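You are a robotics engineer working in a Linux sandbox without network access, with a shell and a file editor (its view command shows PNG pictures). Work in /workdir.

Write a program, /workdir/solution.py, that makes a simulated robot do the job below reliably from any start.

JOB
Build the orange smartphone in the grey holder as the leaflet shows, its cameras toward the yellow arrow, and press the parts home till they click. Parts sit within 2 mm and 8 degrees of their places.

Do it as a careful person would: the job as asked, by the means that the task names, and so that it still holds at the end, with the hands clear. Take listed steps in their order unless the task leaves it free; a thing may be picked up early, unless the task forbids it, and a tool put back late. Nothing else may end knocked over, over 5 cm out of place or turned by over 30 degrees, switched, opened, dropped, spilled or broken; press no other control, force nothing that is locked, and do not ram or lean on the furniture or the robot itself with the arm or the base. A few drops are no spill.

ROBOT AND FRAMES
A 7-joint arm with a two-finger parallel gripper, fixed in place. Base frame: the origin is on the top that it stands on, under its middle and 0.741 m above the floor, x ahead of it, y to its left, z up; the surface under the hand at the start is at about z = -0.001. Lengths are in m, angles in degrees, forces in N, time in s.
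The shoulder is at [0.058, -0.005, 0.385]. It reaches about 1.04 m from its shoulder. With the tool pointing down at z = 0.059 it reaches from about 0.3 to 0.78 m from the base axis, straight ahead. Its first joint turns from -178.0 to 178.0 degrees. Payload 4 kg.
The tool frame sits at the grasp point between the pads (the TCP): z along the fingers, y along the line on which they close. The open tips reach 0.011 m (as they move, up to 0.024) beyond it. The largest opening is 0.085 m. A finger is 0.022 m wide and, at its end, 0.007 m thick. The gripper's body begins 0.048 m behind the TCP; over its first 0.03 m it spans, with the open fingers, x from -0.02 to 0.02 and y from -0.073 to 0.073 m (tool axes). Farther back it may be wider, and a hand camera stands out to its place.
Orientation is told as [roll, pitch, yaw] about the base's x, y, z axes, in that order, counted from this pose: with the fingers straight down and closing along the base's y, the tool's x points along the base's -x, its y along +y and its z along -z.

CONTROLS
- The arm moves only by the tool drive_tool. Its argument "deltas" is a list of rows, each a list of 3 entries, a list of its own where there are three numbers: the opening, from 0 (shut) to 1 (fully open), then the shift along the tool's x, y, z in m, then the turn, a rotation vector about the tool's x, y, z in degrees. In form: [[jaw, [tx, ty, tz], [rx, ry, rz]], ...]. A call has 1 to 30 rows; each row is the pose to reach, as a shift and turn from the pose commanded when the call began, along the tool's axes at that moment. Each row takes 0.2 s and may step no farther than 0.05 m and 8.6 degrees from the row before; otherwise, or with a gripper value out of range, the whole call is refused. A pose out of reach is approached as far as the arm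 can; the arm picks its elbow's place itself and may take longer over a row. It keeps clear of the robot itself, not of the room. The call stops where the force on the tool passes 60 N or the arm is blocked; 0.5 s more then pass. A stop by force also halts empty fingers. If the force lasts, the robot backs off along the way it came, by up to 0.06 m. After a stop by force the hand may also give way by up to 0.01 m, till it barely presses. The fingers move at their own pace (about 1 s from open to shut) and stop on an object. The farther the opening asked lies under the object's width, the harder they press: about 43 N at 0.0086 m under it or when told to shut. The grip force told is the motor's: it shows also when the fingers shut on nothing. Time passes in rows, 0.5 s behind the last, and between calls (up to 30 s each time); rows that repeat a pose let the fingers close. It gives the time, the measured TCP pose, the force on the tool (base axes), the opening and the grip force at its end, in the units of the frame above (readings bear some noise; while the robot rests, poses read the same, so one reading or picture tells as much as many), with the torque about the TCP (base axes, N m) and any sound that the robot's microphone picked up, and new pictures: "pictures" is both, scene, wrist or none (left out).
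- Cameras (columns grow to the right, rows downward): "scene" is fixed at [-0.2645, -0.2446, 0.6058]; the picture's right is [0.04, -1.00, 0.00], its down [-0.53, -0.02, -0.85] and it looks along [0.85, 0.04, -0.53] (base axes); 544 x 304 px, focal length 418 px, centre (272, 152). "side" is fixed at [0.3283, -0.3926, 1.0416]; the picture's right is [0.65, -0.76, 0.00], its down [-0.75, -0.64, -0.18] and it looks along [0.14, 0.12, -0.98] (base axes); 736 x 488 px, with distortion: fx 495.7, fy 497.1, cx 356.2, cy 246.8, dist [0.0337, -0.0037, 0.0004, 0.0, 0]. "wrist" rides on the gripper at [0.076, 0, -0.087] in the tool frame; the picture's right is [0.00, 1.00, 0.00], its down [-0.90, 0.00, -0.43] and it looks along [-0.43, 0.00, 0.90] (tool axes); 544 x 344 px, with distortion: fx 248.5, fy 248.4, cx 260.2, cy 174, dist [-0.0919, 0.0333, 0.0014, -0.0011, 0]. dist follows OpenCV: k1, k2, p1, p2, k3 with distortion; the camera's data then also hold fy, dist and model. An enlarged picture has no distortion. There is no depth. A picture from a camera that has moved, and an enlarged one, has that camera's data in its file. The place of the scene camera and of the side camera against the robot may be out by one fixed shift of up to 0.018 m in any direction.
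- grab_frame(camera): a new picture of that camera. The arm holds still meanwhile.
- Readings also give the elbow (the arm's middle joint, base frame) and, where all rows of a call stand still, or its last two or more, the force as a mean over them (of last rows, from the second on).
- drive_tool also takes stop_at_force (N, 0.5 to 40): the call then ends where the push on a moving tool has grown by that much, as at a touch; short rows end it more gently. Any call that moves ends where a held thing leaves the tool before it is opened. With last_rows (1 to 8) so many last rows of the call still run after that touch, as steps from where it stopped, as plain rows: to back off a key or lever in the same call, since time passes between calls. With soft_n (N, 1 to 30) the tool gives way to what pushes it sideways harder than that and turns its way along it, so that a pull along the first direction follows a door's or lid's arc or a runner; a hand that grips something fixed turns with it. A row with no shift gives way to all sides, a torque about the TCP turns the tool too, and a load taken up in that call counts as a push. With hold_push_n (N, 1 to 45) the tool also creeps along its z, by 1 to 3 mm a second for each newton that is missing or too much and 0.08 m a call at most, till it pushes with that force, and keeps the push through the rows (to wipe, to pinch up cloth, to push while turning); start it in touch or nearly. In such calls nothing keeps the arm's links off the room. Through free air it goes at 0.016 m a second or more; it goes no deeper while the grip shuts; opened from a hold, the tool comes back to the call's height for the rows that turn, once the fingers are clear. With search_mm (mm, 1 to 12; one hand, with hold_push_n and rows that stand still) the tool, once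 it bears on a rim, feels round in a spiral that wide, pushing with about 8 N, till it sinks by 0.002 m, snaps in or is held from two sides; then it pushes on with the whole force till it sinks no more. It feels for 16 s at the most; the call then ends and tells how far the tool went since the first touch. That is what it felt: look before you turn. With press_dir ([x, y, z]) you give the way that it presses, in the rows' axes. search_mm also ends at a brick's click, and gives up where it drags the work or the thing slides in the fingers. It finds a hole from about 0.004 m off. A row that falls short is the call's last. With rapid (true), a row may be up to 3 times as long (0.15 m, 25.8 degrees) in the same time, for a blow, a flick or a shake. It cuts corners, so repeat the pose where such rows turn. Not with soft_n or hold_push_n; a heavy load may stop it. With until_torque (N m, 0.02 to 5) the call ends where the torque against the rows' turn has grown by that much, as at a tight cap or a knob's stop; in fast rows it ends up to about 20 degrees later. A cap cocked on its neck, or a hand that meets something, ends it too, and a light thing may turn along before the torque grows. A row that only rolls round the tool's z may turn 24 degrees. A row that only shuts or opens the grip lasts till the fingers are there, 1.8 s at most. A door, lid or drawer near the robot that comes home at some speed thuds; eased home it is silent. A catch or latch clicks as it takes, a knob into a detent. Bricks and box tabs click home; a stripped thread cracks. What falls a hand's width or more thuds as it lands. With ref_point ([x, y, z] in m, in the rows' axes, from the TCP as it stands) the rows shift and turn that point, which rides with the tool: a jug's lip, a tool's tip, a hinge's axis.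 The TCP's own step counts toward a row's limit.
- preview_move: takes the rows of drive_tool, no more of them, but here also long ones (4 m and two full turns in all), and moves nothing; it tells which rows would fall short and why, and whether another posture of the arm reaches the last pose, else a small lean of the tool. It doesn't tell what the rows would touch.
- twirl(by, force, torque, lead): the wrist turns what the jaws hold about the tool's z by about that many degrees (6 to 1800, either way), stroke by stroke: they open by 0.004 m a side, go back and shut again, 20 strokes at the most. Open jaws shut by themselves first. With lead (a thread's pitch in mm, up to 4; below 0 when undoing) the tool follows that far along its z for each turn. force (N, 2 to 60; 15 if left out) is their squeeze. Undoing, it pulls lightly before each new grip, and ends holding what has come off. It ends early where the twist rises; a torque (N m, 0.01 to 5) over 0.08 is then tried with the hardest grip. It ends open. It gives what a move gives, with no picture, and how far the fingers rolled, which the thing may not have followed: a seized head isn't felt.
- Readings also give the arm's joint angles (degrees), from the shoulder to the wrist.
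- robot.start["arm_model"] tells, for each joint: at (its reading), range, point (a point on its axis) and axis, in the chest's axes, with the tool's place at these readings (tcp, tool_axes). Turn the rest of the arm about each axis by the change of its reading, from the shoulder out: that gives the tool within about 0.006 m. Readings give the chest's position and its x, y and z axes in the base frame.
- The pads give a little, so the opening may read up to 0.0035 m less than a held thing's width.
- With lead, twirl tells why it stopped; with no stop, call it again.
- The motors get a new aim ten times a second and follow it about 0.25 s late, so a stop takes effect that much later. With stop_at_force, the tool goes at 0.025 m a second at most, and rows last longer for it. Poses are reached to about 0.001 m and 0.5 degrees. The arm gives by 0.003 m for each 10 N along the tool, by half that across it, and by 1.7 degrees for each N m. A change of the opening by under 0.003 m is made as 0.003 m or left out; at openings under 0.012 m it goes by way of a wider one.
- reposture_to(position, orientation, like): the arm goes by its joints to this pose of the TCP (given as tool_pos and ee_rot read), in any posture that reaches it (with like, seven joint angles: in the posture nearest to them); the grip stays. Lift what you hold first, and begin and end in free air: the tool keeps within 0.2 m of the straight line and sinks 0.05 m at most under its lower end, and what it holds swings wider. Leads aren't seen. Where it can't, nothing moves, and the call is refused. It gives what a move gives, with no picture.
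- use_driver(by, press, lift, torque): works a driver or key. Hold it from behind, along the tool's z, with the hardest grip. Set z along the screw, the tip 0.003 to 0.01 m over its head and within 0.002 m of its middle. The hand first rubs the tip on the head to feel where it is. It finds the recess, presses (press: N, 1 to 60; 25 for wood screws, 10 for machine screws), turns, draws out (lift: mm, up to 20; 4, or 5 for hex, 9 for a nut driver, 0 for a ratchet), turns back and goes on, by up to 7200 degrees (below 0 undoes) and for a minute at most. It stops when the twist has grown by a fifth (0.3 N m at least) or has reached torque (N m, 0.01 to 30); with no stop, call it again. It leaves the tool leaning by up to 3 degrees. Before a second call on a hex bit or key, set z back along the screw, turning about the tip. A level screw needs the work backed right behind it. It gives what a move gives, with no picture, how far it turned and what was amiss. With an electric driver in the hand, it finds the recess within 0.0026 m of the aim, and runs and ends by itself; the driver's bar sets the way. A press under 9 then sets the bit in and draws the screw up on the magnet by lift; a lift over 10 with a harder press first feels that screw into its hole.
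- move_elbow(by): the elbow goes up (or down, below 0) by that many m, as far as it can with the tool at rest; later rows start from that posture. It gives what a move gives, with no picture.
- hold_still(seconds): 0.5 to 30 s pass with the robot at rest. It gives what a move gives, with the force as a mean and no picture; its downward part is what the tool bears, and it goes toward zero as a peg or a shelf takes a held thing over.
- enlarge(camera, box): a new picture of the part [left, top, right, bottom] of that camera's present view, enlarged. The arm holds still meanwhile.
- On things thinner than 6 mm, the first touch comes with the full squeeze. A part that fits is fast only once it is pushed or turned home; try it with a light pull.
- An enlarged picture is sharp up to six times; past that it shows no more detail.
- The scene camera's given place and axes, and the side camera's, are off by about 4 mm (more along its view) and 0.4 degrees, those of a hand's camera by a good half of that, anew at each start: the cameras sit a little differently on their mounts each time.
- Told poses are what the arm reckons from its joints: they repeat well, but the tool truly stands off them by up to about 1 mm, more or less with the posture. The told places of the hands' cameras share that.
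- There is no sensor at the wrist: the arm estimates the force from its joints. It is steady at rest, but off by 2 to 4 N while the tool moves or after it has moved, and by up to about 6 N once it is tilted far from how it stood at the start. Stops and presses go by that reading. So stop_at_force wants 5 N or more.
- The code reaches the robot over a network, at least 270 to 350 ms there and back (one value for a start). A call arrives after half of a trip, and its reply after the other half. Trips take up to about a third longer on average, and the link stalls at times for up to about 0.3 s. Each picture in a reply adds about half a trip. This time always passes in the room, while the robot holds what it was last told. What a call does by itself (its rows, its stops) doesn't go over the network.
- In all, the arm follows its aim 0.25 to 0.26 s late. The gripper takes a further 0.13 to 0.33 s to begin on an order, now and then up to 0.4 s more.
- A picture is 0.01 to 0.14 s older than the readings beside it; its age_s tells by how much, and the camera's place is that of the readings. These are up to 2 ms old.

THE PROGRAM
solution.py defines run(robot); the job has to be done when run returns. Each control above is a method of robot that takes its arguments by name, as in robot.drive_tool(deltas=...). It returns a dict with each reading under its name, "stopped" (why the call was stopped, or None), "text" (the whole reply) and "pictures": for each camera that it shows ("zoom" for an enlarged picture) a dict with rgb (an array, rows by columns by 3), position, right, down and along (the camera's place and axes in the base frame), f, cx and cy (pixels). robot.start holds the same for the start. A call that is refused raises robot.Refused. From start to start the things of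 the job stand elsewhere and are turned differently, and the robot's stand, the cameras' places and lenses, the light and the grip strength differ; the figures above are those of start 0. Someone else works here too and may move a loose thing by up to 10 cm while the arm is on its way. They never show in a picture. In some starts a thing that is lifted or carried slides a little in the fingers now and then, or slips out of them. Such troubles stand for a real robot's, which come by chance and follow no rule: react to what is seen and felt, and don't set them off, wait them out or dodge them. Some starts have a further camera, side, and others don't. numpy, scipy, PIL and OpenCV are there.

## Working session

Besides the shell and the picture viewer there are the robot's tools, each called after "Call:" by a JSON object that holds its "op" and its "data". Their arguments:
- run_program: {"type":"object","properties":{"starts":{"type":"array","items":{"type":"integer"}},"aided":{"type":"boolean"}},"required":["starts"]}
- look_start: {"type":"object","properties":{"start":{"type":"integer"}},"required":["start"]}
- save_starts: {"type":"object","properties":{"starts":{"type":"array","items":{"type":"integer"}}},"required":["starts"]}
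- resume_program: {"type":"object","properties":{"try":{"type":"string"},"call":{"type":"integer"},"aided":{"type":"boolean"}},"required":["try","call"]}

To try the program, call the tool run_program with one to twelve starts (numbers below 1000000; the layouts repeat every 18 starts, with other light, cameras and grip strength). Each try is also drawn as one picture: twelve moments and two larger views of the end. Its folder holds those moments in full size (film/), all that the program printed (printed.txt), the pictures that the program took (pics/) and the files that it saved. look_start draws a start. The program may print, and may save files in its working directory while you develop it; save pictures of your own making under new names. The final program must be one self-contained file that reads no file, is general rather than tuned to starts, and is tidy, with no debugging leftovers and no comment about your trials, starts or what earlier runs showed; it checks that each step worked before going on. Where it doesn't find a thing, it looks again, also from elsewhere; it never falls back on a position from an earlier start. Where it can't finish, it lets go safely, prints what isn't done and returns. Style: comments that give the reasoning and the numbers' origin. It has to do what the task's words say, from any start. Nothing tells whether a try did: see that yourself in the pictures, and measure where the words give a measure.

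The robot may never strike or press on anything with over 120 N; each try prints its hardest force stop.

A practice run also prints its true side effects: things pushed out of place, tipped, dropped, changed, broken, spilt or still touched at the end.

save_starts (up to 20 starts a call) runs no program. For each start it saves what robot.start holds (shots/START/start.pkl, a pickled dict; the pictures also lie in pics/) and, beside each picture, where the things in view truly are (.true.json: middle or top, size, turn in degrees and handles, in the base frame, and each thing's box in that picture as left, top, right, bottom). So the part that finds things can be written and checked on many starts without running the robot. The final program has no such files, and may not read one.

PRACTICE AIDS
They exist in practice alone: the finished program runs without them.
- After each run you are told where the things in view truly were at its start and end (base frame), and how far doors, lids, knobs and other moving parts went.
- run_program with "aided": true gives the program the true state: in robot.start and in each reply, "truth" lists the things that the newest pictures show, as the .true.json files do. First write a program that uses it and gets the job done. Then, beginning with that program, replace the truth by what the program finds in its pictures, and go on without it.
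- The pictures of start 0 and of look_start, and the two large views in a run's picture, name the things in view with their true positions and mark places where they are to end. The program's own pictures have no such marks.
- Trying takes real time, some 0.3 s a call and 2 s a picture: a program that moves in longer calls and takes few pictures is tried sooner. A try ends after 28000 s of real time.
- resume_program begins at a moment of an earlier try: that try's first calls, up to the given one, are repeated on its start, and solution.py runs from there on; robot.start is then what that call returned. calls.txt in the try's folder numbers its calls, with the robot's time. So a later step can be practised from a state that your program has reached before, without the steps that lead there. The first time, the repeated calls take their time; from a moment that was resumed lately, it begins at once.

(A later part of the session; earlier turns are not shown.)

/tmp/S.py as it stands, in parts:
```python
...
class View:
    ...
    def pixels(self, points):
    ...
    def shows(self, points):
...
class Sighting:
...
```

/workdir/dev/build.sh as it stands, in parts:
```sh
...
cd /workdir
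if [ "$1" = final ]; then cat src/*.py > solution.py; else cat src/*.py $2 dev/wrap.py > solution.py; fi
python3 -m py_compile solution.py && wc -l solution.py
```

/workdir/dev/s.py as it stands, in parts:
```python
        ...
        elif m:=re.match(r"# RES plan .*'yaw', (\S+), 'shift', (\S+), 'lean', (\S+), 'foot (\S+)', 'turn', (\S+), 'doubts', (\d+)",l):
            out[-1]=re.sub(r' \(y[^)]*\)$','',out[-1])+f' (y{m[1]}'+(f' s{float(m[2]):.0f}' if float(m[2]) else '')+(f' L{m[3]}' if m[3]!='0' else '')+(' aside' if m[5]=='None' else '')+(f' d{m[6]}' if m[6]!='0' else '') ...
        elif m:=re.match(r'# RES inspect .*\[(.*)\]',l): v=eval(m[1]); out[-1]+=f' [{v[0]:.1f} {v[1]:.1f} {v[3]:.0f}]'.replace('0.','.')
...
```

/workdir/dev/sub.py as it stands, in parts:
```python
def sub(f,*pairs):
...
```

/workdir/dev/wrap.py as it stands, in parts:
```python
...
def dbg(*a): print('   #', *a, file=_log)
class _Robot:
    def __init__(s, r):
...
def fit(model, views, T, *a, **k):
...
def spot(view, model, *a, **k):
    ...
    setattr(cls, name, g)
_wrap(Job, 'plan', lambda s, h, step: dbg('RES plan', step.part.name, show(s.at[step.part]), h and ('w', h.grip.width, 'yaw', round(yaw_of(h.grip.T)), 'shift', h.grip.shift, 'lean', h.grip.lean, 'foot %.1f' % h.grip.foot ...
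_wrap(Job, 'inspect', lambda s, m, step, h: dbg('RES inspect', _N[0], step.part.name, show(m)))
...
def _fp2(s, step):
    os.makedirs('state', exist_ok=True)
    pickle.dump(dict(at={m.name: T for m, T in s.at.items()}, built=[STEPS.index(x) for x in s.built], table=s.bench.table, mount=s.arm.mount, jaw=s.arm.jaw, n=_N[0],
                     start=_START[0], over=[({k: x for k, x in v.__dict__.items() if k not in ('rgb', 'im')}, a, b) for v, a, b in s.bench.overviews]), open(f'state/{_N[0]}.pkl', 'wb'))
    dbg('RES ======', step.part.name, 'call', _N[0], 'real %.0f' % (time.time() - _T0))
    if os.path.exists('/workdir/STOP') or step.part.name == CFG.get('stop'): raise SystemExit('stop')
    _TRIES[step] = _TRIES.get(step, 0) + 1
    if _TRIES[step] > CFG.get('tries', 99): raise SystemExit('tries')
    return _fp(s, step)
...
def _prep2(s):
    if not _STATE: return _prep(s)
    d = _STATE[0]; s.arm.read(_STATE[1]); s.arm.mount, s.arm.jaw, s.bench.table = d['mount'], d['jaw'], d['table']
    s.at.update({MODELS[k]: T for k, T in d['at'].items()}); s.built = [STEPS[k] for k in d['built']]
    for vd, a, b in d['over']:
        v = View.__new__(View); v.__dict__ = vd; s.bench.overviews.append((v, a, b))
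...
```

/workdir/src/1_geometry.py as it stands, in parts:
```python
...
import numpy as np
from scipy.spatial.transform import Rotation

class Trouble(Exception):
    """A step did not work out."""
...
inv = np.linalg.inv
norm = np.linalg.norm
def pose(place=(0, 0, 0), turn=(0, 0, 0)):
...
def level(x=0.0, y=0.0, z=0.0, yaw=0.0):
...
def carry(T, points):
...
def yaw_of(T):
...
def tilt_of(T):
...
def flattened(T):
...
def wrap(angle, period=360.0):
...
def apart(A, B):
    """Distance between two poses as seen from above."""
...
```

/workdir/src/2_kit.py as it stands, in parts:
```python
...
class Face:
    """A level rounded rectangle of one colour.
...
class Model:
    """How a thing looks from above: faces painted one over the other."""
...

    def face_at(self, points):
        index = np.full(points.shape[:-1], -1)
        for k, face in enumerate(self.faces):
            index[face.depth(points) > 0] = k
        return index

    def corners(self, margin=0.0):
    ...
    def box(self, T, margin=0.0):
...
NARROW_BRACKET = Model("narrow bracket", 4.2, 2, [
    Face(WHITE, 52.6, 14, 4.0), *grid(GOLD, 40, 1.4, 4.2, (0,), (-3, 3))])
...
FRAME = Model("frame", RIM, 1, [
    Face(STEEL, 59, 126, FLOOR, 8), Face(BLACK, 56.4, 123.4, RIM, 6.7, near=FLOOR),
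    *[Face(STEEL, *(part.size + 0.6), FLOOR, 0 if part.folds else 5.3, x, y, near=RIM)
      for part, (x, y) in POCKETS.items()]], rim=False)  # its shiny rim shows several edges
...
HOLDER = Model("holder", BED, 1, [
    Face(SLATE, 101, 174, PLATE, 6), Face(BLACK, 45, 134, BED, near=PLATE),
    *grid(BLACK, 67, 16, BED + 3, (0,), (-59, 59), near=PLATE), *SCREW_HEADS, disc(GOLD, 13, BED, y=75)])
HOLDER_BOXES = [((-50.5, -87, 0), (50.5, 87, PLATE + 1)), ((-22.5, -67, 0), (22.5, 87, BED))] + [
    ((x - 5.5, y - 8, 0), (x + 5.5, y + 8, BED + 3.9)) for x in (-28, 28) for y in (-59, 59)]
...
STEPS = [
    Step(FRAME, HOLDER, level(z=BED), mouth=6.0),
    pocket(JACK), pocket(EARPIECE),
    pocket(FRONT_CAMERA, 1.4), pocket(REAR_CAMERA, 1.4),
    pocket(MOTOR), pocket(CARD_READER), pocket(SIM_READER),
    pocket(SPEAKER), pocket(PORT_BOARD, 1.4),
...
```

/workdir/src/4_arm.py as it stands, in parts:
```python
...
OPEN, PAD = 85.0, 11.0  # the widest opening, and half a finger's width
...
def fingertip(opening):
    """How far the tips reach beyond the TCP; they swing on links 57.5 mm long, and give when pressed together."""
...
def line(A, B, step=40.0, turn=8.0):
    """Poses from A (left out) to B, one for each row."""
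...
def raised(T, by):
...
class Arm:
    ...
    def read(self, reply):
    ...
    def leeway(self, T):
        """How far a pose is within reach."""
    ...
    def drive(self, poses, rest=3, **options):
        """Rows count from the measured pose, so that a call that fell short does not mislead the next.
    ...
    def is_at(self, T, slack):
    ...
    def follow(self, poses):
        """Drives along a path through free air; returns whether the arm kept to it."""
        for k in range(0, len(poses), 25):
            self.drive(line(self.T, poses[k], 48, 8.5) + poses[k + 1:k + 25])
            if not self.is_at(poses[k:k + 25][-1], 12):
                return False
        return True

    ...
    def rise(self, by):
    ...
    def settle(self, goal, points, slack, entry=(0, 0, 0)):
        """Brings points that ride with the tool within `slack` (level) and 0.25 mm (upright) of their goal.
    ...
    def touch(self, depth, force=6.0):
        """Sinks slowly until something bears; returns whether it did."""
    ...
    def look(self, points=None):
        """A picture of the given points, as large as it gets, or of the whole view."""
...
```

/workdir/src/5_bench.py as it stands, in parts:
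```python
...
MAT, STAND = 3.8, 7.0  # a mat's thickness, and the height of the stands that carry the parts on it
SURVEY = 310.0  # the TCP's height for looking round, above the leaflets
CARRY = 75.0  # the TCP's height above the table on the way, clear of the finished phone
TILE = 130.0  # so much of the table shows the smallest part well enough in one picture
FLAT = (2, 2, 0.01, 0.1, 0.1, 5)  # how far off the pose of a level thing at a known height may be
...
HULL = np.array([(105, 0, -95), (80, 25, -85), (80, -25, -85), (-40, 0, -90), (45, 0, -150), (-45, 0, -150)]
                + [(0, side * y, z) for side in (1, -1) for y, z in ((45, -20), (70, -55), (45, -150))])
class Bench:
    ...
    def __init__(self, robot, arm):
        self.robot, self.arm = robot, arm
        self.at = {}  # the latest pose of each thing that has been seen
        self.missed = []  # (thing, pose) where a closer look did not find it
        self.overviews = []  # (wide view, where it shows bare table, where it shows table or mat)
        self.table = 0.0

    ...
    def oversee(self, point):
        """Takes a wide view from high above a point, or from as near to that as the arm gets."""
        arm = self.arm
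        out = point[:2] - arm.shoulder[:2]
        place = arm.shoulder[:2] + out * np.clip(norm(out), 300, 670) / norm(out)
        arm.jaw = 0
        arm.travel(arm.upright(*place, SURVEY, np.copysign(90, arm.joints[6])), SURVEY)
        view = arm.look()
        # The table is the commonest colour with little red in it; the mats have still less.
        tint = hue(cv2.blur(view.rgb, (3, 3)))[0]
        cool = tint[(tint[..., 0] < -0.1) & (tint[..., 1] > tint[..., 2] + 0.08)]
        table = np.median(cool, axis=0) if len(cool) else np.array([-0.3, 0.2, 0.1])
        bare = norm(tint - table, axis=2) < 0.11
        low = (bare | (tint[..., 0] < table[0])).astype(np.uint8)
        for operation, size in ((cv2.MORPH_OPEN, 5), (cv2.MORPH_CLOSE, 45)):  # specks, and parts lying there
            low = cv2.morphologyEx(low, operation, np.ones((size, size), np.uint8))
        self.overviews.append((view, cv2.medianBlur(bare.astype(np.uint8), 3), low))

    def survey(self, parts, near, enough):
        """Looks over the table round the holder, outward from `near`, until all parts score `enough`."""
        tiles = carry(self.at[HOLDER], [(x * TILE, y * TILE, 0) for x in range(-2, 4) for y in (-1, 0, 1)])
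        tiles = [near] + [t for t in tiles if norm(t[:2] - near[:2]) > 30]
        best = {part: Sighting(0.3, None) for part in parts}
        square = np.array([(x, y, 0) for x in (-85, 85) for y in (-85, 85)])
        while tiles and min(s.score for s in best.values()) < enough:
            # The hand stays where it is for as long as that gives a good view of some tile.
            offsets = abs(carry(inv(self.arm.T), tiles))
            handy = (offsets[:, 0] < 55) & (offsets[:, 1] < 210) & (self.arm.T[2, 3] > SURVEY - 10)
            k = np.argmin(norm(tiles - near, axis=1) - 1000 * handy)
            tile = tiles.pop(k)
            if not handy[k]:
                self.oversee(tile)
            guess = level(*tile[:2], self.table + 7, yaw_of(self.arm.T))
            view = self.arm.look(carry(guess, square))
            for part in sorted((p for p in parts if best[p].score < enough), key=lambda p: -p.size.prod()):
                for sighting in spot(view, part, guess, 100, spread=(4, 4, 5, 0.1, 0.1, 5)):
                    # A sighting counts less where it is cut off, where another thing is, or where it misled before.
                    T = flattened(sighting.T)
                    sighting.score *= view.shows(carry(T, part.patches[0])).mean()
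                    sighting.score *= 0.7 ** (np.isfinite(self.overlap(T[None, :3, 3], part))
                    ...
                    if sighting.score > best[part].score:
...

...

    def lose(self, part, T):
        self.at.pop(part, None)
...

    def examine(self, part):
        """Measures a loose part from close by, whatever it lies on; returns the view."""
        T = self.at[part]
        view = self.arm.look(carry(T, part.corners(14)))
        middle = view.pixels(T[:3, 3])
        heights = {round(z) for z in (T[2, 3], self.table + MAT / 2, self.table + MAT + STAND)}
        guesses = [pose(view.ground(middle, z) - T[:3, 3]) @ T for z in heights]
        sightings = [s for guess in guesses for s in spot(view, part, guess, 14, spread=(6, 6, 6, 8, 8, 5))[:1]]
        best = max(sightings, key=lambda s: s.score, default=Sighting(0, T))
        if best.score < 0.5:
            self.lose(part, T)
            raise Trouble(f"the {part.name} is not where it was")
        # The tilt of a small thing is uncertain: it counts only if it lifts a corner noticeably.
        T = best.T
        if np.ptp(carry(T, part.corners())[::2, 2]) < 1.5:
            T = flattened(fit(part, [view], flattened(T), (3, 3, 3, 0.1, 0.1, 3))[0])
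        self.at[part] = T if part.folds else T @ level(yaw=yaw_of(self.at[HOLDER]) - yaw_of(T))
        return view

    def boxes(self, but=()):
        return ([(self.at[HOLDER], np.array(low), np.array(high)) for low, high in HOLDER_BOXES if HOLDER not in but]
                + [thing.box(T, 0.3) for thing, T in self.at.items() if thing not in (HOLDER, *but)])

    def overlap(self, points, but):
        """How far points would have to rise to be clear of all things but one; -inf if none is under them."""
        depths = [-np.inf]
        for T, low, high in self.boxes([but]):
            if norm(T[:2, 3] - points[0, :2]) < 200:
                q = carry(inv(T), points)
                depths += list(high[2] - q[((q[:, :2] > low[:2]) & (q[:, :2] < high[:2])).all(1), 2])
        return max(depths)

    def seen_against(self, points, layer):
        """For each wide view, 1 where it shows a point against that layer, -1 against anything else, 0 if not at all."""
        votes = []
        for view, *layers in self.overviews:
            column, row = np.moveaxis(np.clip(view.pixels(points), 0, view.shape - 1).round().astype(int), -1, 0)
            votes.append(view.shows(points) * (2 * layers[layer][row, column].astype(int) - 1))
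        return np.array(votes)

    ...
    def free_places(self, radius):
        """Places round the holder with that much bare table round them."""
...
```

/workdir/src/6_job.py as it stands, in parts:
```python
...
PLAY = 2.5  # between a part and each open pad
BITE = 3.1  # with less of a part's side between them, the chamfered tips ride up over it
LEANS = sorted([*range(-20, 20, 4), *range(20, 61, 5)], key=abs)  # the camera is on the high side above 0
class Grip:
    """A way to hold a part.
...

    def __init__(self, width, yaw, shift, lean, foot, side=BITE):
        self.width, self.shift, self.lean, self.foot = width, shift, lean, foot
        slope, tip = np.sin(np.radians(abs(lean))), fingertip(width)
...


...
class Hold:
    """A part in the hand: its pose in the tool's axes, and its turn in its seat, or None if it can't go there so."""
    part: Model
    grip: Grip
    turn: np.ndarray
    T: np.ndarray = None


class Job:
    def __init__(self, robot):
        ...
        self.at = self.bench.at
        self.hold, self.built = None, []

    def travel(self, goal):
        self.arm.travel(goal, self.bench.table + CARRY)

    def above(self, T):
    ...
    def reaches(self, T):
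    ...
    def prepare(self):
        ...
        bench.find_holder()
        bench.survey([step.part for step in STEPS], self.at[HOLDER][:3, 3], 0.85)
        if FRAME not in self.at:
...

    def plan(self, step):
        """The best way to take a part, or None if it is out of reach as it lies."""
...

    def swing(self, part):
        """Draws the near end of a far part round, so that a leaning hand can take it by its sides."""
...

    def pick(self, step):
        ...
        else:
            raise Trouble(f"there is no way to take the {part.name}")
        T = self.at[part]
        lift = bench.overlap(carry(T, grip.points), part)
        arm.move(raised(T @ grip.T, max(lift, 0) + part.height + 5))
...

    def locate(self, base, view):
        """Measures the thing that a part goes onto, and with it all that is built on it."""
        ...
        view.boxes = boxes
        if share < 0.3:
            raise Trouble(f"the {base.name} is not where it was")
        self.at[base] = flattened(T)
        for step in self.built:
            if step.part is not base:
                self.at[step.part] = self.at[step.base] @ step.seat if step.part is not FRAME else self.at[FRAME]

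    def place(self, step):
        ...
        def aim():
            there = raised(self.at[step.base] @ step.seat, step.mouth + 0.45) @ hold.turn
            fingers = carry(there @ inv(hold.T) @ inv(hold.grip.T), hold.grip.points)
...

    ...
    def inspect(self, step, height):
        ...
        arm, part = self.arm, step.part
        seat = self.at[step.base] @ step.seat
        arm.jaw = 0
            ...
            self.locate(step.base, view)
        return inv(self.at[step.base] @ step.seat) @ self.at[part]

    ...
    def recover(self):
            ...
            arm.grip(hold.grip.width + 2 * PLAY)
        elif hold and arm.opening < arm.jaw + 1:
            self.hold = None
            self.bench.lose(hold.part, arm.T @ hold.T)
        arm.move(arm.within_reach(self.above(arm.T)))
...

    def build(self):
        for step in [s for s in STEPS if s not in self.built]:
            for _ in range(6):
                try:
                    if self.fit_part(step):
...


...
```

View /tmp/m.png

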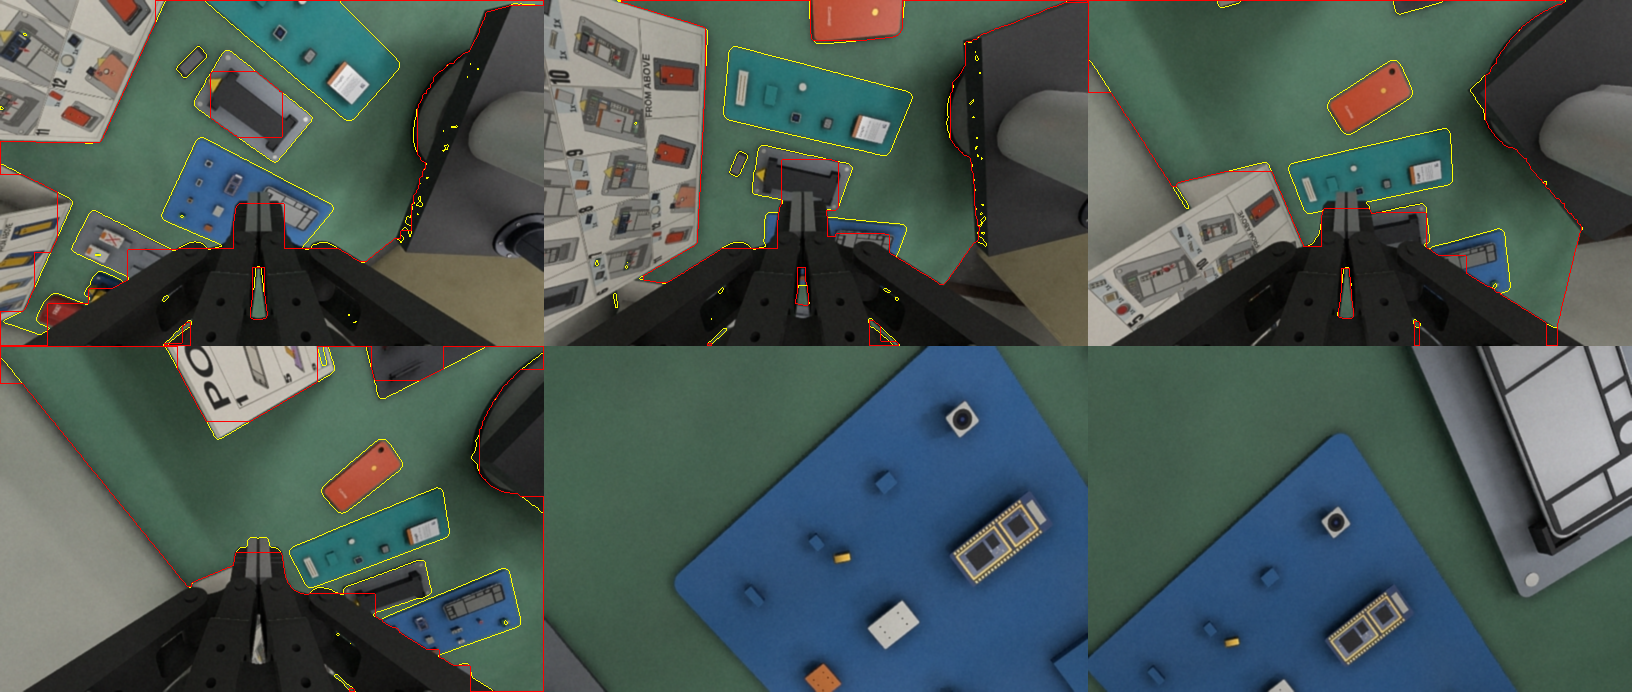

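```bash
cd /workdir && python3 - <<'P'
exec(open('dev/sub.py').read())
sub('src/1_geometry.py',"from scipy.spatial","from scipy.ndimage import binary_fill_holes\nfrom scipy.spatial")
sub('src/2_kit.py',"    def face_at(self",'''    @functools.cached_property
    def overturned(self):
        """The plain shapes that a fallen part may show: on its back and, if it is stout, on a side."""
        body, (w, h), t = self.faces[0], self.size, self.height
        folds = 2 if self.folds == 1 else self.folds
        return [Model(self.name, t, folds, [Face(body.colour, w, h, t - 0.3, body.r)])] + [
            Model(self.name, high, 2, [Face(body.colour, long - 0.6, t, high - 0.4)])
            for long, high in {(w, h), (h, w)} if high < 6 * t]

    def face_at(self''')
sub('src/4_arm.py',
'''            self.drive(line(self.T, poses[k], 48, 8.5) + poses[k + 1:k + 25])
            if not self.is_at(poses[k:k + 25][-1], 12):
''','''            path = [self.T] + line(self.T, poses[k], 48, 8.5) + poses[k + 1:k + 25]
            self.drive(path[1:])
            if norm(self.force) > 13:  # twice what the estimate may be off by
                back = path[np.argmin([norm((T - self.T)[:3, 3]) for T in path[1:]])::-1][:4]
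                self.drive(line(self.T, back[0]) + back[1:])
                raise Trouble("the hand met something")
            if not self.is_at(path[-1], 12):
''')
sub('src/5_bench.py',
"        self.missed = []","        self.shapes = {}  # the shapes shown by parts that do not lie face up\n        self.stands = []  # boxes round the empty stands\n        self.missed = []",
("        low = (bare |","    def survey("),
'''        low = cv2.morphologyEx((bare | (tint[..., 0] < table[0])).astype(np.uint8), cv2.MORPH_OPEN, np.ones((5, 5)))
        self.overviews.append((view, cv2.medianBlur(bare.astype(np.uint8), 3), binary_fill_holes(low)))

''',
("    def survey(","    def lose("),
'''    def survey(self, wanted, near, enough):
        """Looks over the table round the holder, outward from `near`, until each wanted part scores `enough`.

        `wanted` gives the shapes to look for, for each part.
        """
        tiles = carry(self.at[HOLDER], [(x * TILE, y * TILE, 0) for x in range(-2, 4) for y in (-1, 0, 1)])
        tiles = [near] + [t for t in tiles if norm(t[:2] - near[:2]) > 30]
        best = dict.fromkeys(sorted(wanted, key=lambda part: -part.size.prod()), 0.45)
        half = TILE / 2 + 12 + 0.7 * min(part.size.max() for part in wanted)
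        while tiles and min(best.values()) < enough:
            # The hand stays where it is for as long as that gives a good view of some tile.
            offsets = abs(carry(inv(self.arm.T), tiles))
            handy = (offsets[:, 0] < 55) & (offsets[:, 1] < 210) & (self.arm.T[2, 3] > SURVEY - 10)
            k = np.argmin(norm(tiles - near, axis=1) - 1000 * handy)
            tile = tiles.pop(k)
            if not handy[k]:
                self.oversee(tile)
            guess = level(*tile[:2], self.table + 6, yaw_of(self.arm.T))
            view = self.arm.look(carry(guess, [(x, y, 0) for x in (-half, half) for y in (-half, half)]))
            for part, shape in [(part, shape) for part in best if best[part] < enough for shape in wanted[part]]:
                for sighting in spot(view, shape, guess, half + 15, spread=(4, 4, 4, 0.1, 0.1, 5)):
                    T = flattened(sighting.T)
                    score = sighting.score * view.shows(carry(T, shape.patches[0])).mean() * self.credit(part, T)
                    if score > best[part]:
                        best[part], self.at[part], self.shapes[part] = score, T, shape

    def credit(self, part, T):
        """A sighting counts less off the table (on a leaflet), on another thing, and where it misled before."""
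        on_table = self.seen_against(T[None, :3, 3], 1).max() > 0
        return on_table * 0.7 ** (np.isfinite(self.overlap(T[None, :3, 3], part))
                                  + sum(p is part and apart(T, was) < 5 for p, was in self.missed))

    def search(self, part):
        last = [T for p, T in self.missed if p is part] or [self.at[HOLDER]]
        self.survey({part: [part] + part.overturned}, last[-1][:3, 3], 0.72)
        if part not in self.at:
            raise Trouble(f"the {part.name} is not in sight")

    def shape(self, part):
        return self.shapes.get(part, part)

''',
("    def examine(","    def seen_against("),
'''    def examine(self, part):
        """Measures a loose part from close by, however it lies and whatever it lies on; returns the view."""
        T = self.at[part]
        view = self.arm.look(carry(T, part.corners(16)))
        middle = view.pixels(T[:3, 3])
        heights = {3 * round(z / 3) for z in (T[2, 3], self.table + MAT / 2, self.table + MAT + STAND)}
        guesses = [pose(view.ground(middle, z) - T[:3, 3]) @ T for z in heights]
        best = Sighting(0.5, None)
        for shape in [part] + part.overturned:
            for guess in guesses:
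                for sighting in spot(view, shape, guess, 16, spread=(6, 6, 6, 8, 8, 5)):
                    # A plain shape also fits the outline of the part face up, so it has to fit much better.
                    if sighting.score - 0.2 * (shape is not part) > best.score:
                        best, self.shapes[part] = Sighting(sighting.score - 0.2 * (shape is not part), sighting.T), shape
            if shape is part and best.score > 0.65:
                break
        if best.T is None:
            self.lose(part, T)
            raise Trouble(f"the {part.name} is not where it was")
        # The tilt of a small thing is uncertain: it counts only if it lifts a corner noticeably.
        T, shape = best.T, self.shapes[part]
        if np.ptp(carry(T, shape.corners())[::2, 2]) < 1.5 or tilt_of(T) < 1.5 or shape is not part:
            T = flattened(fit(shape, [view], flattened(T), (3, 3, 3, 0.1, 0.1, 3))[0])
        self.at[part] = T if shape.folds else T @ level(yaw=yaw_of(self.at[HOLDER]) - yaw_of(T))
        return view

    def overlap(self, points, but):
        """How far points would have to rise to be clear of all things but one; -inf if none is under them."""
        boxes = self.stands + [(self.at[HOLDER], low, high) for low, high in HOLDER_BOXES] + [
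            self.shape(thing).box(T, 0.3) for thing, T in self.at.items() if thing not in (HOLDER, but)]
        depths, span = [-np.inf], norm(np.ptp(points, axis=0)) + 110
        for T, low, high in boxes:
            if norm(T[:2, 3] - points[0, :2]) < span:
                q = carry(inv(T), points)
                depths += list(high[2] - q[((q[:, :2] > low[:2]) & (q[:, :2] < high[:2])).all(1), 2])
        return max(depths)

''')
sub('src/6_job.py',
"bench.survey([step.part for step in STEPS],","bench.survey({step.part: [step.part] for step in STEPS},",
"        self.hold, self.built = None, []\n","        self.hold, self.built = None, []\n        self.tried = []  # the hand's poses in grips that failed\n",
"    def __init__(self, width, yaw, shift, lean, foot, side=BITE):\n        self.width, self.shift,","    def __init__(self, width, yaw, shift, lean, foot, side=BITE):\n        self.width, self.yaw, self.shift,",
"= width, shift, lean, foot","= width, yaw, shift, lean, foot",
("    def plan(","    def swing("),
'''    def grips(self, part, leans):
        """The ways to take a part as it lies, each with the first of `leans` that works, and their costs."""
        arm, bench, T, shape = self.arm, self.bench, self.at[part], self.bench.shape(part)
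        side = shape.faces[0].z + 0.3
        for yaw, share, deep in itertools.product((0, 90, 180, 270), (0, -0.5, 0.5, -1, 1), (True, False)):
            length, width = shape.size[::-1] if yaw % 180 else shape.size
            shift = share * max(length / 2 - shape.faces[0].r - PAD, PAD - length / 2, 5.5)
            foot = min(side - BITE, 0.3) if deep else side - BITE
            for lean in leans if width < OPEN - 10 and (deep or foot > 0.5) else ():
                grip = Grip(width, yaw, shift, lean, foot, side)
                hand = T @ grip.T
                if lean and (not deep or abs(shift) > length / 2 - 3) or not self.reaches(hand):
                    continue
                doubts = bench.doubts(hand)
                if doubts < 7 and bench.overlap(carry(hand, HULL), part) < -4:
                    failed = sum(apart(hand, P) < 3 and abs(yaw_of(inv(hand) @ P)) < 20 for P in self.tried)
                    yield grip, (0.3 * abs(share) + abs(shift) / 40 + abs(lean - leans[0]) / 8 + 0.3 * (not deep)
                                 + 0.4 * doubts + 3 * np.clip(bench.overlap(carry(T, grip.points), part), 0, 9)
                                 + 2 * failed + min(abs(arm.twist(hand) - arm.twist(arm.T)), 90) / 200)
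                    break

    def plan(self, step):
        """The best way to take a part, or None if it is out of reach as it lies."""
        part, bench, options = step.part, self.bench, []
        T, shape = self.at[part], bench.shape(part)
        for grip, cost in self.grips(part, LEANS):
            options.append((cost + 8, Hold(part, grip)))
            for k in range(part.folds or 4) if shape is part and abs(grip.lean) <= 12 else ():
                turn = level(yaw=360 * k / (part.folds or 4))
                there = raised(self.seat(step), max(step.proud, min(step.mouth, 1.4)) + 0.4) @ turn
                if self.reaches(there @ grip.T):
                    drop = max(bench.overlap(carry(there, grip.points), part), 0)
                    swing = abs(self.arm.twist(there @ grip.T) - self.arm.twist(T @ grip.T))
                    options.append((cost + 1.5 * drop + 0.4 * bench.doubts(there @ grip.T) + swing / 600,
                                    Hold(part, grip, turn)))
        # A part that is not face up is taken by a hand that leans one way, and let go leaning the other way.
        for grip, cost in self.grips(part, (66, 60)) if shape is not part else ():
            if shape is part.overturned[0]:
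                options.append((cost - grip.shift / 5, Hold(part, grip, tip=grip.lean + 44)))
            elif grip.yaw % 180:
                options.append((cost, Hold(part, grip, tip=90)))
        return min(options, key=lambda option: option[0])[1] if options else None

''',
'''    """A part in the hand: its pose in the tool's axes, and its turn in its seat, or None if it can't go there so."""
    part: Model
    grip: Grip
    turn: np.ndarray
    T: np.ndarray = None
''','''    """A part in the hand, and what is to become of it."""
    part: Model
    grip: Grip
    turn: np.ndarray = None  # its turn in its seat; None if it has to be laid aside first
    tip: float = 0.0  # how far it is to be tipped over as it is laid aside
    T: np.ndarray = None  # its pose in the tool's axes
''',
"    def travel(self, goal):",'''    def seat(self, step):
        return self.at[step.base] @ step.seat

    def travel(self, goal):''',
("        T = self.at[part]\n        lift = ","    def locate("),
'''        T, shape = self.at[part], bench.shape(part)
        lift = bench.overlap(carry(T, grip.points), part)
        arm.follow([P for ends in ((arm.T, raised(T @ grip.T, max(lift, 0) + shape.height + 8)),) for P in line(*ends)]
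                   + [raised(T @ grip.T, max(lift, 0) + z) for z in (shape.height + 6, shape.height + 3, 4)])
        # The camera is vague about heights, so the open fingers feel for the ground beside the part.
        heights = [T[2, 3] + bench.overlap(carry(T, shape.corners(0.5)[::2]), part)]
        if lift < -STAND - 2:
            if not arm.touch(STAND + 14):
                raise Trouble(f"there is no ground beside the {part.name}")
            ground = carry(arm.T, [(x, y * (arm.opening / 2 + 2.6), fingertip(arm.opening))
                                   for x in (-PAD, PAD) for y in (-1, 1)])[:, 2]
            ground = min(ground.mean(), ground.min() + 0.2)
            heights = [ground, ground + STAND - 3.0 * (part is NARROW_BRACKET)]  # its legs hang over its stand
        height = min(heights, key=lambda z: abs(z - T[2, 3]))
        if tilt_of(T) < 0.5 and abs(height - T[2, 3]) < (2.5 if shape is part else 6):
            guess = level(*view.ground(view.pixels(T[:3, 3]), height), yaw_of(T))
            T = self.at[part] = flattened(fit(shape, [view], guess, FLAT)[0])
        else:
            hold.turn = None  # how it would sit in the hand is too uncertain: it is laid flat first
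        points = carry(T, grip.points)
        lift = ground - points[:, 2].min() + 0.1 if len(heights) > 1 else bench.overlap(points, part) + 0.2
        arm.settle(raised(T @ grip.T, max(lift, 0)), carry(inv(grip.T), shape.corners()), 0.45)
        hold.T, self.hold = inv(arm.T) @ T, hold
        arm.grip(grip.width + 1.5)
        arm.grip(grip.width - 3)
        if abs(arm.opening - grip.width + 0.2) > 1.3:
            self.tried.append(arm.T)
            raise Trouble(f"the fingers missed the {part.name}")
        del self.at[part]
        if height > heights[0]:
            bench.stands.append(shape.box(raised(T, ground + STAND - height - shape.height), -0.5))
        arm.drive([raised(arm.T, 2), raised(arm.T, 5)] + line(raised(arm.T, 5), self.above(arm.T), 10))

    def check_hold(self, view):
        """Measures how the part sits in the hand. The pads centre it, but it may slide along them."""
        arm, hold = self.arm, self.hold
        for sighting in spot(view, hold.part, arm.T @ hold.T, 5, 3, (2, 2, 0.01, 0.5, 0.5, 2)):
            T = inv(arm.T) @ sighting.T
            if sighting.score > 0.45 and abs(T[1, 3]) < 1 and arm.opening > hold.grip.width - 2:
                hold.T = T
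                return
        raise Trouble(f"the {hold.part.name} does not sit in the fingers")

    def let_go(self):
        arm, hold = self.arm, self.hold
        self.at[hold.part], self.hold = arm.T @ hold.T, None
        arm.grip(hold.grip.width + 2 * PLAY - 1)
        arm.rise(self.bench.shape(hold.part).height + 8)

    def lay_aside(self):
        """Lays the held part on bare table, where the hand can take it from any side."""
        arm, bench, hold = self.arm, self.bench, self.hold
        tipped = pose(turn=(0, -hold.tip, 0)) @ level(yaw=-hold.grip.yaw)
        lowest = carry(tipped, np.vstack([bench.shape(hold.part).corners(), hold.grip.points]))[:, 2].min()
        options = []
        for x, y, _ in bench.free_places(norm(hold.part.size) / 2 + (10 if hold.part.size.max() > 80 else 22)):
            upright = arm.upright(x, y, bench.table + 25)
            for twist in range(-135, 136, 45) if arm.leeway(upright) > 25 else ():
                T = level(x, y, bench.table - lowest, yaw_of(upright) + twist) @ tipped @ inv(hold.T)
                if self.reaches(T):
                    options.append((apart(T, arm.T) + 2 * abs(arm.twist(T) - arm.twist(arm.T)), T))
        if not options:
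            raise Trouble(f"there is no room to lay the {hold.part.name} down")
        options = sorted(options, key=lambda option: option[0])[:400]
        self.travel(raised(min(options, key=lambda option: option[0] + 80 * bench.doubts(option[1]))[1], 6))
        arm.touch(16)
        self.let_go()
        if hold.tip:
            self.at[hold.part] = level(*self.at[hold.part][:2, 3], bench.table)
            arm.jaw = 0
            self.travel(arm.upright(*self.at[hold.part][:2, 3], bench.table + CARRY, arm.twist(arm.T)) @ level(-20))
            bench.examine(hold.part)

''',
'''        elif hold and arm.opening < arm.jaw + 1:
            self.hold = None
''','''        elif hold and (arm.opening < arm.jaw + 1.2 or "left the tool" in str(arm.stopped)):
            self.hold = None
''',
"            for _ in range(6):\n                try","            for _ in range(14):\n                try")
s=open('src/6_job.py').read().replace("raised(self.at[step.base] @ step.seat,","raised(self.seat(step),").replace("seat = self.at[step.base] @ step.seat","seat = self.seat(step)").replace("inv(self.at[step.base] @ step.seat)","inv(self.seat(step))")
s=s.replace('''            if step.part is not base:
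                self.at[step.part] = self.at[step.base] @ step.seat if step.part is not FRAME else self.at[FRAME]''','''            if step.part not in (base, FRAME):
                self.at[step.part] = self.seat(step)''').replace("        if share < 0.3:\n","        if share < 0.3 and base is not HOLDER:  # which is screwed down\n")
open('src/6_job.py','w').write(s)
sub('dev/wrap.py',"None if h.turn is None else","(f'tip{h.tip}' if h.tip else None) if h.turn is None else","jaw=s.arm.jaw,","jaw=s.arm.jaw, stands=s.bench.stands,","d['jaw'], d['table']\n","d['jaw'], d['table']; s.bench.stands = d.get('stands', [])\n",
"dbg('RES plan', step.part.name,","dbg('RES plan', step.part.name, ([step.part] + step.part.overturned).index(s.bench.shape(step.part)),")
sub('dev/s.py',"(' aside' if m[5]=='None' else '')","(' aside' if m[5]=='None' else ' aside'+m[5] if 'tip' in m[5] else '')")
P
echo '{"tries":7}' > dev/cfg.json; dev/build.sh dev
```

```text
1343 solution.py
```

Call:
{"op": "run_program", "data": {"starts": [7,3,13]}}

```text
start 7: the program ran to its end; ended at 691 s after 328 calls; force stops 0; side effects: none; picture: runs/023_start7/film.png
truly, at the start (base frame, m): small phone frame middle [0.394, -0.125, 0.005], turned -54.0 degrees; phone earpiece middle [0.522, 0.006, 0.005], turned -54.0 degrees; headphone jack middle [0.468, 0.078, 0.005], turned -54.0 degrees; sim reader middle [0.395, -0.033, 0.004], turned -54.0 degrees; memory card reader middle [0.368, 0.004, 0.004], turned -54.0 degrees; vibration motor middle [0.351, -0.066, 0.005], turned -54.0 degrees; phone loudspeaker middle [0.596, -0.332, 0.005], turned -55.0 degrees; rear camera middle [0.549, -0.032, 0.005], turned -54.0 degrees; front camera middle [0.494, 0.043,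 0.005], turned -54.0 degrees; small main board middle [0.49, -0.053, 0.004], turned -54.0 degrees; large shield middle [0.448, 0.004, 0.004], turned -54.0 degrees; small shield middle [0.419, 0.044, 0.004], turned -54.0 degrees; charging port board middle [0.288, -0.065, 0.005], turned -54.0 degrees; small phone battery middle [0.539, -0.38, 0.005], turned -55.0 degrees; wide board bracket middle [0.453, -0.272, -0.006], turned -25.0 degrees; narrow antenna bracket middle [0.732, -0.263, 0.002], turned -55.0 degrees
truly, at the end (base frame, m): small phone frame middle [0.591, -0.188, 0.018], turned -44.0 degrees; phone earpiece middle [0.626, -0.149, 0.02], turned -44.0 degrees; headphone jack middle [0.638, -0.165, 0.022], turned 135.0 degrees; sim reader middle [0.395, -0.033, 0.004], turned -54.0 degrees; memory card reader middle [0.368, 0.004, 0.004], turned -54.0 degrees; vibration motor middle [0.351, -0.066, 0.005], turned -54.0 degrees; phone loudspeaker middle [0.596, -0.332, 0.005], turned -55.0 degrees; rear camera middle [0.549, -0.032, 0.005], turned -54.0 degrees; front camera middle [0.479, -0.161, -0.006], turned -67.0 degrees; small main board middle [0.49, -0.053, 0.004], turned -54.0 degrees; large shield middle [0.448, 0.004, 0.004], turned -54.0 degrees; small shield middle [0.419, 0.044, 0.004], turned -54.0 degrees; charging port board middle [0.288, -0.065, 0.005], turned -54.0 degrees; small phone battery middle [0.539, -0.38, 0.005], turned -55.0 degrees; wide board bracket middle [0.453, -0.272, -0.006], turned -25.0 degrees; narrow antenna bracket middle [0.732, -0.263, 0.002], turned -55.0 degrees
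the frame is not where it was; trying again
the frame is not where it was; trying again
the frame is not where it was; trying again
the frame is not where it was; trying again
the frame is not where it was; trying again
the frame is not where it was; trying again
the frame is not where it was; trying again
it('tries')
                                            ^^^^^^^^^^^^^^^^^^^^^^^^^
SystemExit: tries

calls 328 real 668 cpu 71

start 3: the program ran to its end; ended at 375 s after 178 calls; force stops 0; side effects: ph leaflet is still touched; picture: runs/023_start3/film.png
truly, at the start (base frame, m): small phone frame middle [0.315, 0.206, 0.004], turned -117.0 degrees; phone earpiece middle [0.489, 0.153, 0.004], turned -117.0 degrees; headphone jack middle [0.529, 0.233, 0.005], turned -117.0 degrees; sim reader middle [0.397, 0.248, 0.004], turned -117.0 degrees; memory card reader middle [0.418, 0.289, 0.004], turned -117.0 degrees; phone loudspeaker middle [0.309, -0.073, 0.005], turned -123.0 degrees; rear camera middle [0.469, 0.111, 0.005], turned -117.0 degrees; front camera middle [0.51, 0.194, 0.005], turned -117.0 degrees; small main board middle [0.423, 0.154, 0.004], turned -117.0 degrees; large shield middle [0.454, 0.217, 0.004], turned -117.0 degrees; small shield middle [0.477, 0.262, 0.004], turned -117.0 degrees; charging port board middle [0.32, 0.329, 0.005], turned -117.0 degrees; small phone battery middle [0.242, -0.038, 0.005], turned -123.0 degrees; wide board bracket middle [0.491, -0.055, -0.006], turned -138.0 degrees; narrow antenna bracket middle [0.422, -0.174, 0.002], turned -123.0 degrees; orange phone cover middle [0.222, -0.208, -0.005], turned 74.0 degrees
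truly, at the end (base frame, m): small phone frame middle [0.391, 0.014, 0.017], turned -123.0 degrees; phone earpiece middle [0.489, 0.153, 0.004], turned -117.0 degrees; headphone jack middle [0.529, 0.233, 0.005], turned -117.0 degrees; sim reader middle [0.397, 0.248, 0.004], turned -117.0 degrees; memory card reader middle [0.418, 0.289, 0.004], turned -117.0 degrees; vibration motor middle [0.348, 0.272, 0.004], turned -117.0 degrees; phone loudspeaker middle [0.309, -0.073, 0.005], turned -123.0 degrees; rear camera middle [0.469, 0.111, 0.005], turned -117.0 degrees; front camera middle [0.51, 0.194, 0.005], turned -117.0 degrees; small main board middle [0.423, 0.154, 0.004], turned -117.0 degrees; large shield middle [0.454, 0.217, 0.004], turned -117.0 degrees; small shield middle [0.477, 0.262, 0.004], turned -117.0 degrees; charging port board middle [0.32, 0.329, 0.005], turned -117.0 degrees; small phone battery middle [0.242, -0.038, 0.005], turned -123.0 degrees; wide board bracket middle [0.491, -0.055, -0.006], turned -138.0 degrees; narrow antenna bracket middle [0.422, -0.174, 0.002], turned -123.0 degrees
the arm stopped: stopped in row 4: the held thing left the tool; the commanded pose is now the measured one; trying again
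the arm stopped: stopped in row 26: the arm was blocked (hand on something outside); the commanded pose is now the measured one; trying again
the arm stopped: stopped in row 4: the arm was blocked; the commanded pose is now the measured one; trying again
the arm stopped: stopped in row 5: the arm was blocked (hand on something outside); the commanded pose is now the measured one; trying again
the arm stopped: stopped in row 5: the arm was blocked (hand on something outside); the commanded pose is now the measured one; trying again
it('tries')
                                            ^^^^^^^^^^^^^^^^^^^^^^^^^
SystemExit: tries

calls 178 real 333 cpu 60

start 13: the program ran to its end; ended at 878 s after 404 calls; force stops 0; side effects: none; picture: runs/023_start13/film.png
truly, at the start (base frame, m): small phone frame middle [0.378, 0.108, 0.007], turned -112.0 degrees; phone earpiece middle [0.556, 0.069, 0.007], turned -112.0 degrees; headphone jack middle [0.59, 0.152, 0.007], turned -112.0 degrees; sim reader middle [0.457, 0.156, 0.007], turned -112.0 degrees; memory card reader middle [0.474, 0.199, 0.007], turned -112.0 degrees; vibration motor middle [0.406, 0.176, 0.007], turned -112.0 degrees; phone loudspeaker middle [0.289, -0.111, 0.007], turned -125.0 degrees; rear camera middle [0.539, 0.026, 0.008], turned -112.0 degrees; front camera middle [0.573, 0.111, 0.007], turned -112.0 degrees; small main board middle [0.49, 0.065, 0.006], turned -112.0 degrees; large shield middle [0.516, 0.13, 0.007], turned -112.0 degrees; small shield middle [0.535, 0.176, 0.007], turned -112.0 degrees; charging port board middle [0.373, 0.23, 0.007], turned -112.0 degrees; small phone battery middle [0.224, -0.074, 0.007], turned -125.0 degrees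; wide board bracket middle [0.301, -0.327, -0.004], turned 101.0 degrees; narrow antenna bracket middle [0.4, -0.214, 0.004], turned -125.0 degrees
truly, at the end (base frame, m): small phone frame middle [0.373, -0.04, 0.02], turned -126.0 degrees; phone earpiece middle [0.417, -0.069, 0.022], turned -125.0 degrees; headphone jack middle [0.401, -0.087, 0.023], turned -126.0 degrees; sim reader middle [0.457, 0.156, 0.007], turned -112.0 degrees; memory card reader middle [0.346, -0.051, 0.023], turned -122.0 degrees; vibration motor middle [0.335, -0.038, 0.022], turned -114.0 degrees; phone loudspeaker middle [0.289, -0.111, 0.007], turned -125.0 degrees; rear camera middle [0.425, -0.055, 0.023], turned -125.0 degrees; front camera middle [0.409, -0.08, 0.023], turned 144.0 degrees; small main board middle [0.49, 0.065, 0.006], turned -112.0 degrees; large shield middle [0.516, 0.13, 0.007], turned -112.0 degrees; small shield middle [0.535, 0.176, 0.007], turned -112.0 degrees; charging port board middle [0.373, 0.23, 0.007], turned -112.0 degrees; small phone battery middle [0.224, -0.074, 0.007], turned -125.0 degrees; wide board bracket middle [0.301, -0.327, -0.004], turned 101.0 degrees; narrow antenna bracket middle [0.4, -0.214, 0.004], turned -125.0 degrees
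the arm stopped: stopped in row 3: the held thing left the tool; the commanded pose is now the measured one; trying again
the fingers missed the memory card reader; trying again
the fingers missed the memory card reader; trying again
the fingers missed the memory card reader; trying again
the fingers missed the memory card reader; trying again
the fingers missed the memory card reader; trying again
the fingers missed the memory card reader; trying again
it('tries')
                                            ^^^^^^^^^^^^^^^^^^^^^^^^^
SystemExit: tries

calls 404 real 762 cpu 90
```

```bash
cd /workdir; dev/s.py 023
```

```text
023_start13 SURVEY@43[] z0.7 z-4.9
55 frame: (y-90) [-.5 .2 0] z0.1 [-.5 .4 0]
98 headphone: (y-90 d3) [.0 .1 -0] z-0.2 [.3 -.2 0]
130 earpiece: (y-90) [.3 .2 -0] z-0.3 [.3 -.3 -0]
160 front cam: (y-90 s6) [.3 -.1 1] z-0.5 snap@7 [.2 .3 0]
199 rear came: (y180 s6 d1) [-.3 -.0 1] z-0.5 snap@13 [-.3 .0 1]
261 vibration: (y-90) [-.3 .4 0] z-0.5 [-.2 .2 -0]
293 memory ca: (y-90) !arm stopped: stopped in row 3: held thing left tool; t
320 memory ca: SURVEY@336[] (y90 aside) !fingers missed memory card reader
352 memory ca: (y90 s-5 aside) !fingers missed memory card reader
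361 memory ca: (y90 s5 aside) !fingers missed memory card reader
370 memory ca: (y0 aside) !fingers missed memory card reader
383 memory ca: (y0 s3 aside) !fingers missed memory card reader
392 memory ca: (y0 aside) !fingers missed memory card reader
404 memory ca: !it('tries') !calls 404 real 762 cpu 90
023_start3 SURVEY@42[] z0.8 z2.6
55 frame: (y-90) [-1.1 .7 0]
84 frame: (y-90)
99 frame: (y-90) !arm stopped: stopped in row 4: held thing left tool; t
125 frame: SURVEY@169[] (y-90 s44 L66 aside'tip110' d3) !arm stopped: stopped in row 26: arm was blocked (hand on s
172 frame: (y-90 s44 L66 aside'tip110' d3) !arm stopped: stopped in row 4: arm was blocked; comman
174 frame: (y-90 s44 L66 aside'tip110' d3) !arm stopped: stopped in row 5: arm was blocked (hand on so
176 frame: (y-90 s44 L66 aside'tip110' d3) !arm stopped: stopped in row 5: arm was blocked (hand on so
178 frame: !it('tries') !calls 178 real 333 cpu 60
023_start7 SURVEY@45[] z-0.9 z-4.8
57 frame: (y-90) [-.3 .7 0] z0.4 [-.2 .5 0]
110 headphone: (y180) [.3 .1 1] z-0.4 [.2 .1 1]
137 earpiece: (y180) [-.0 -.0 0] z-0.4 [-.2 -.3 0]
179 front cam: (y180 s-6) !frame is not where it was
202 front cam: (y180 s-6) !frame is not where it was
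221 front cam: (y180 s-6) !frame is not where it was
239 front cam: (y180 s-6) !frame is not where it was
256 front cam: (y180 s-6) !frame is not where it was
274 front cam: (y180 s-6) !frame is not where it was
310 front cam: (y180 s-6) !frame is not where it was
328 front cam: !it('tries') !calls 328 real 668 cpu 71
```

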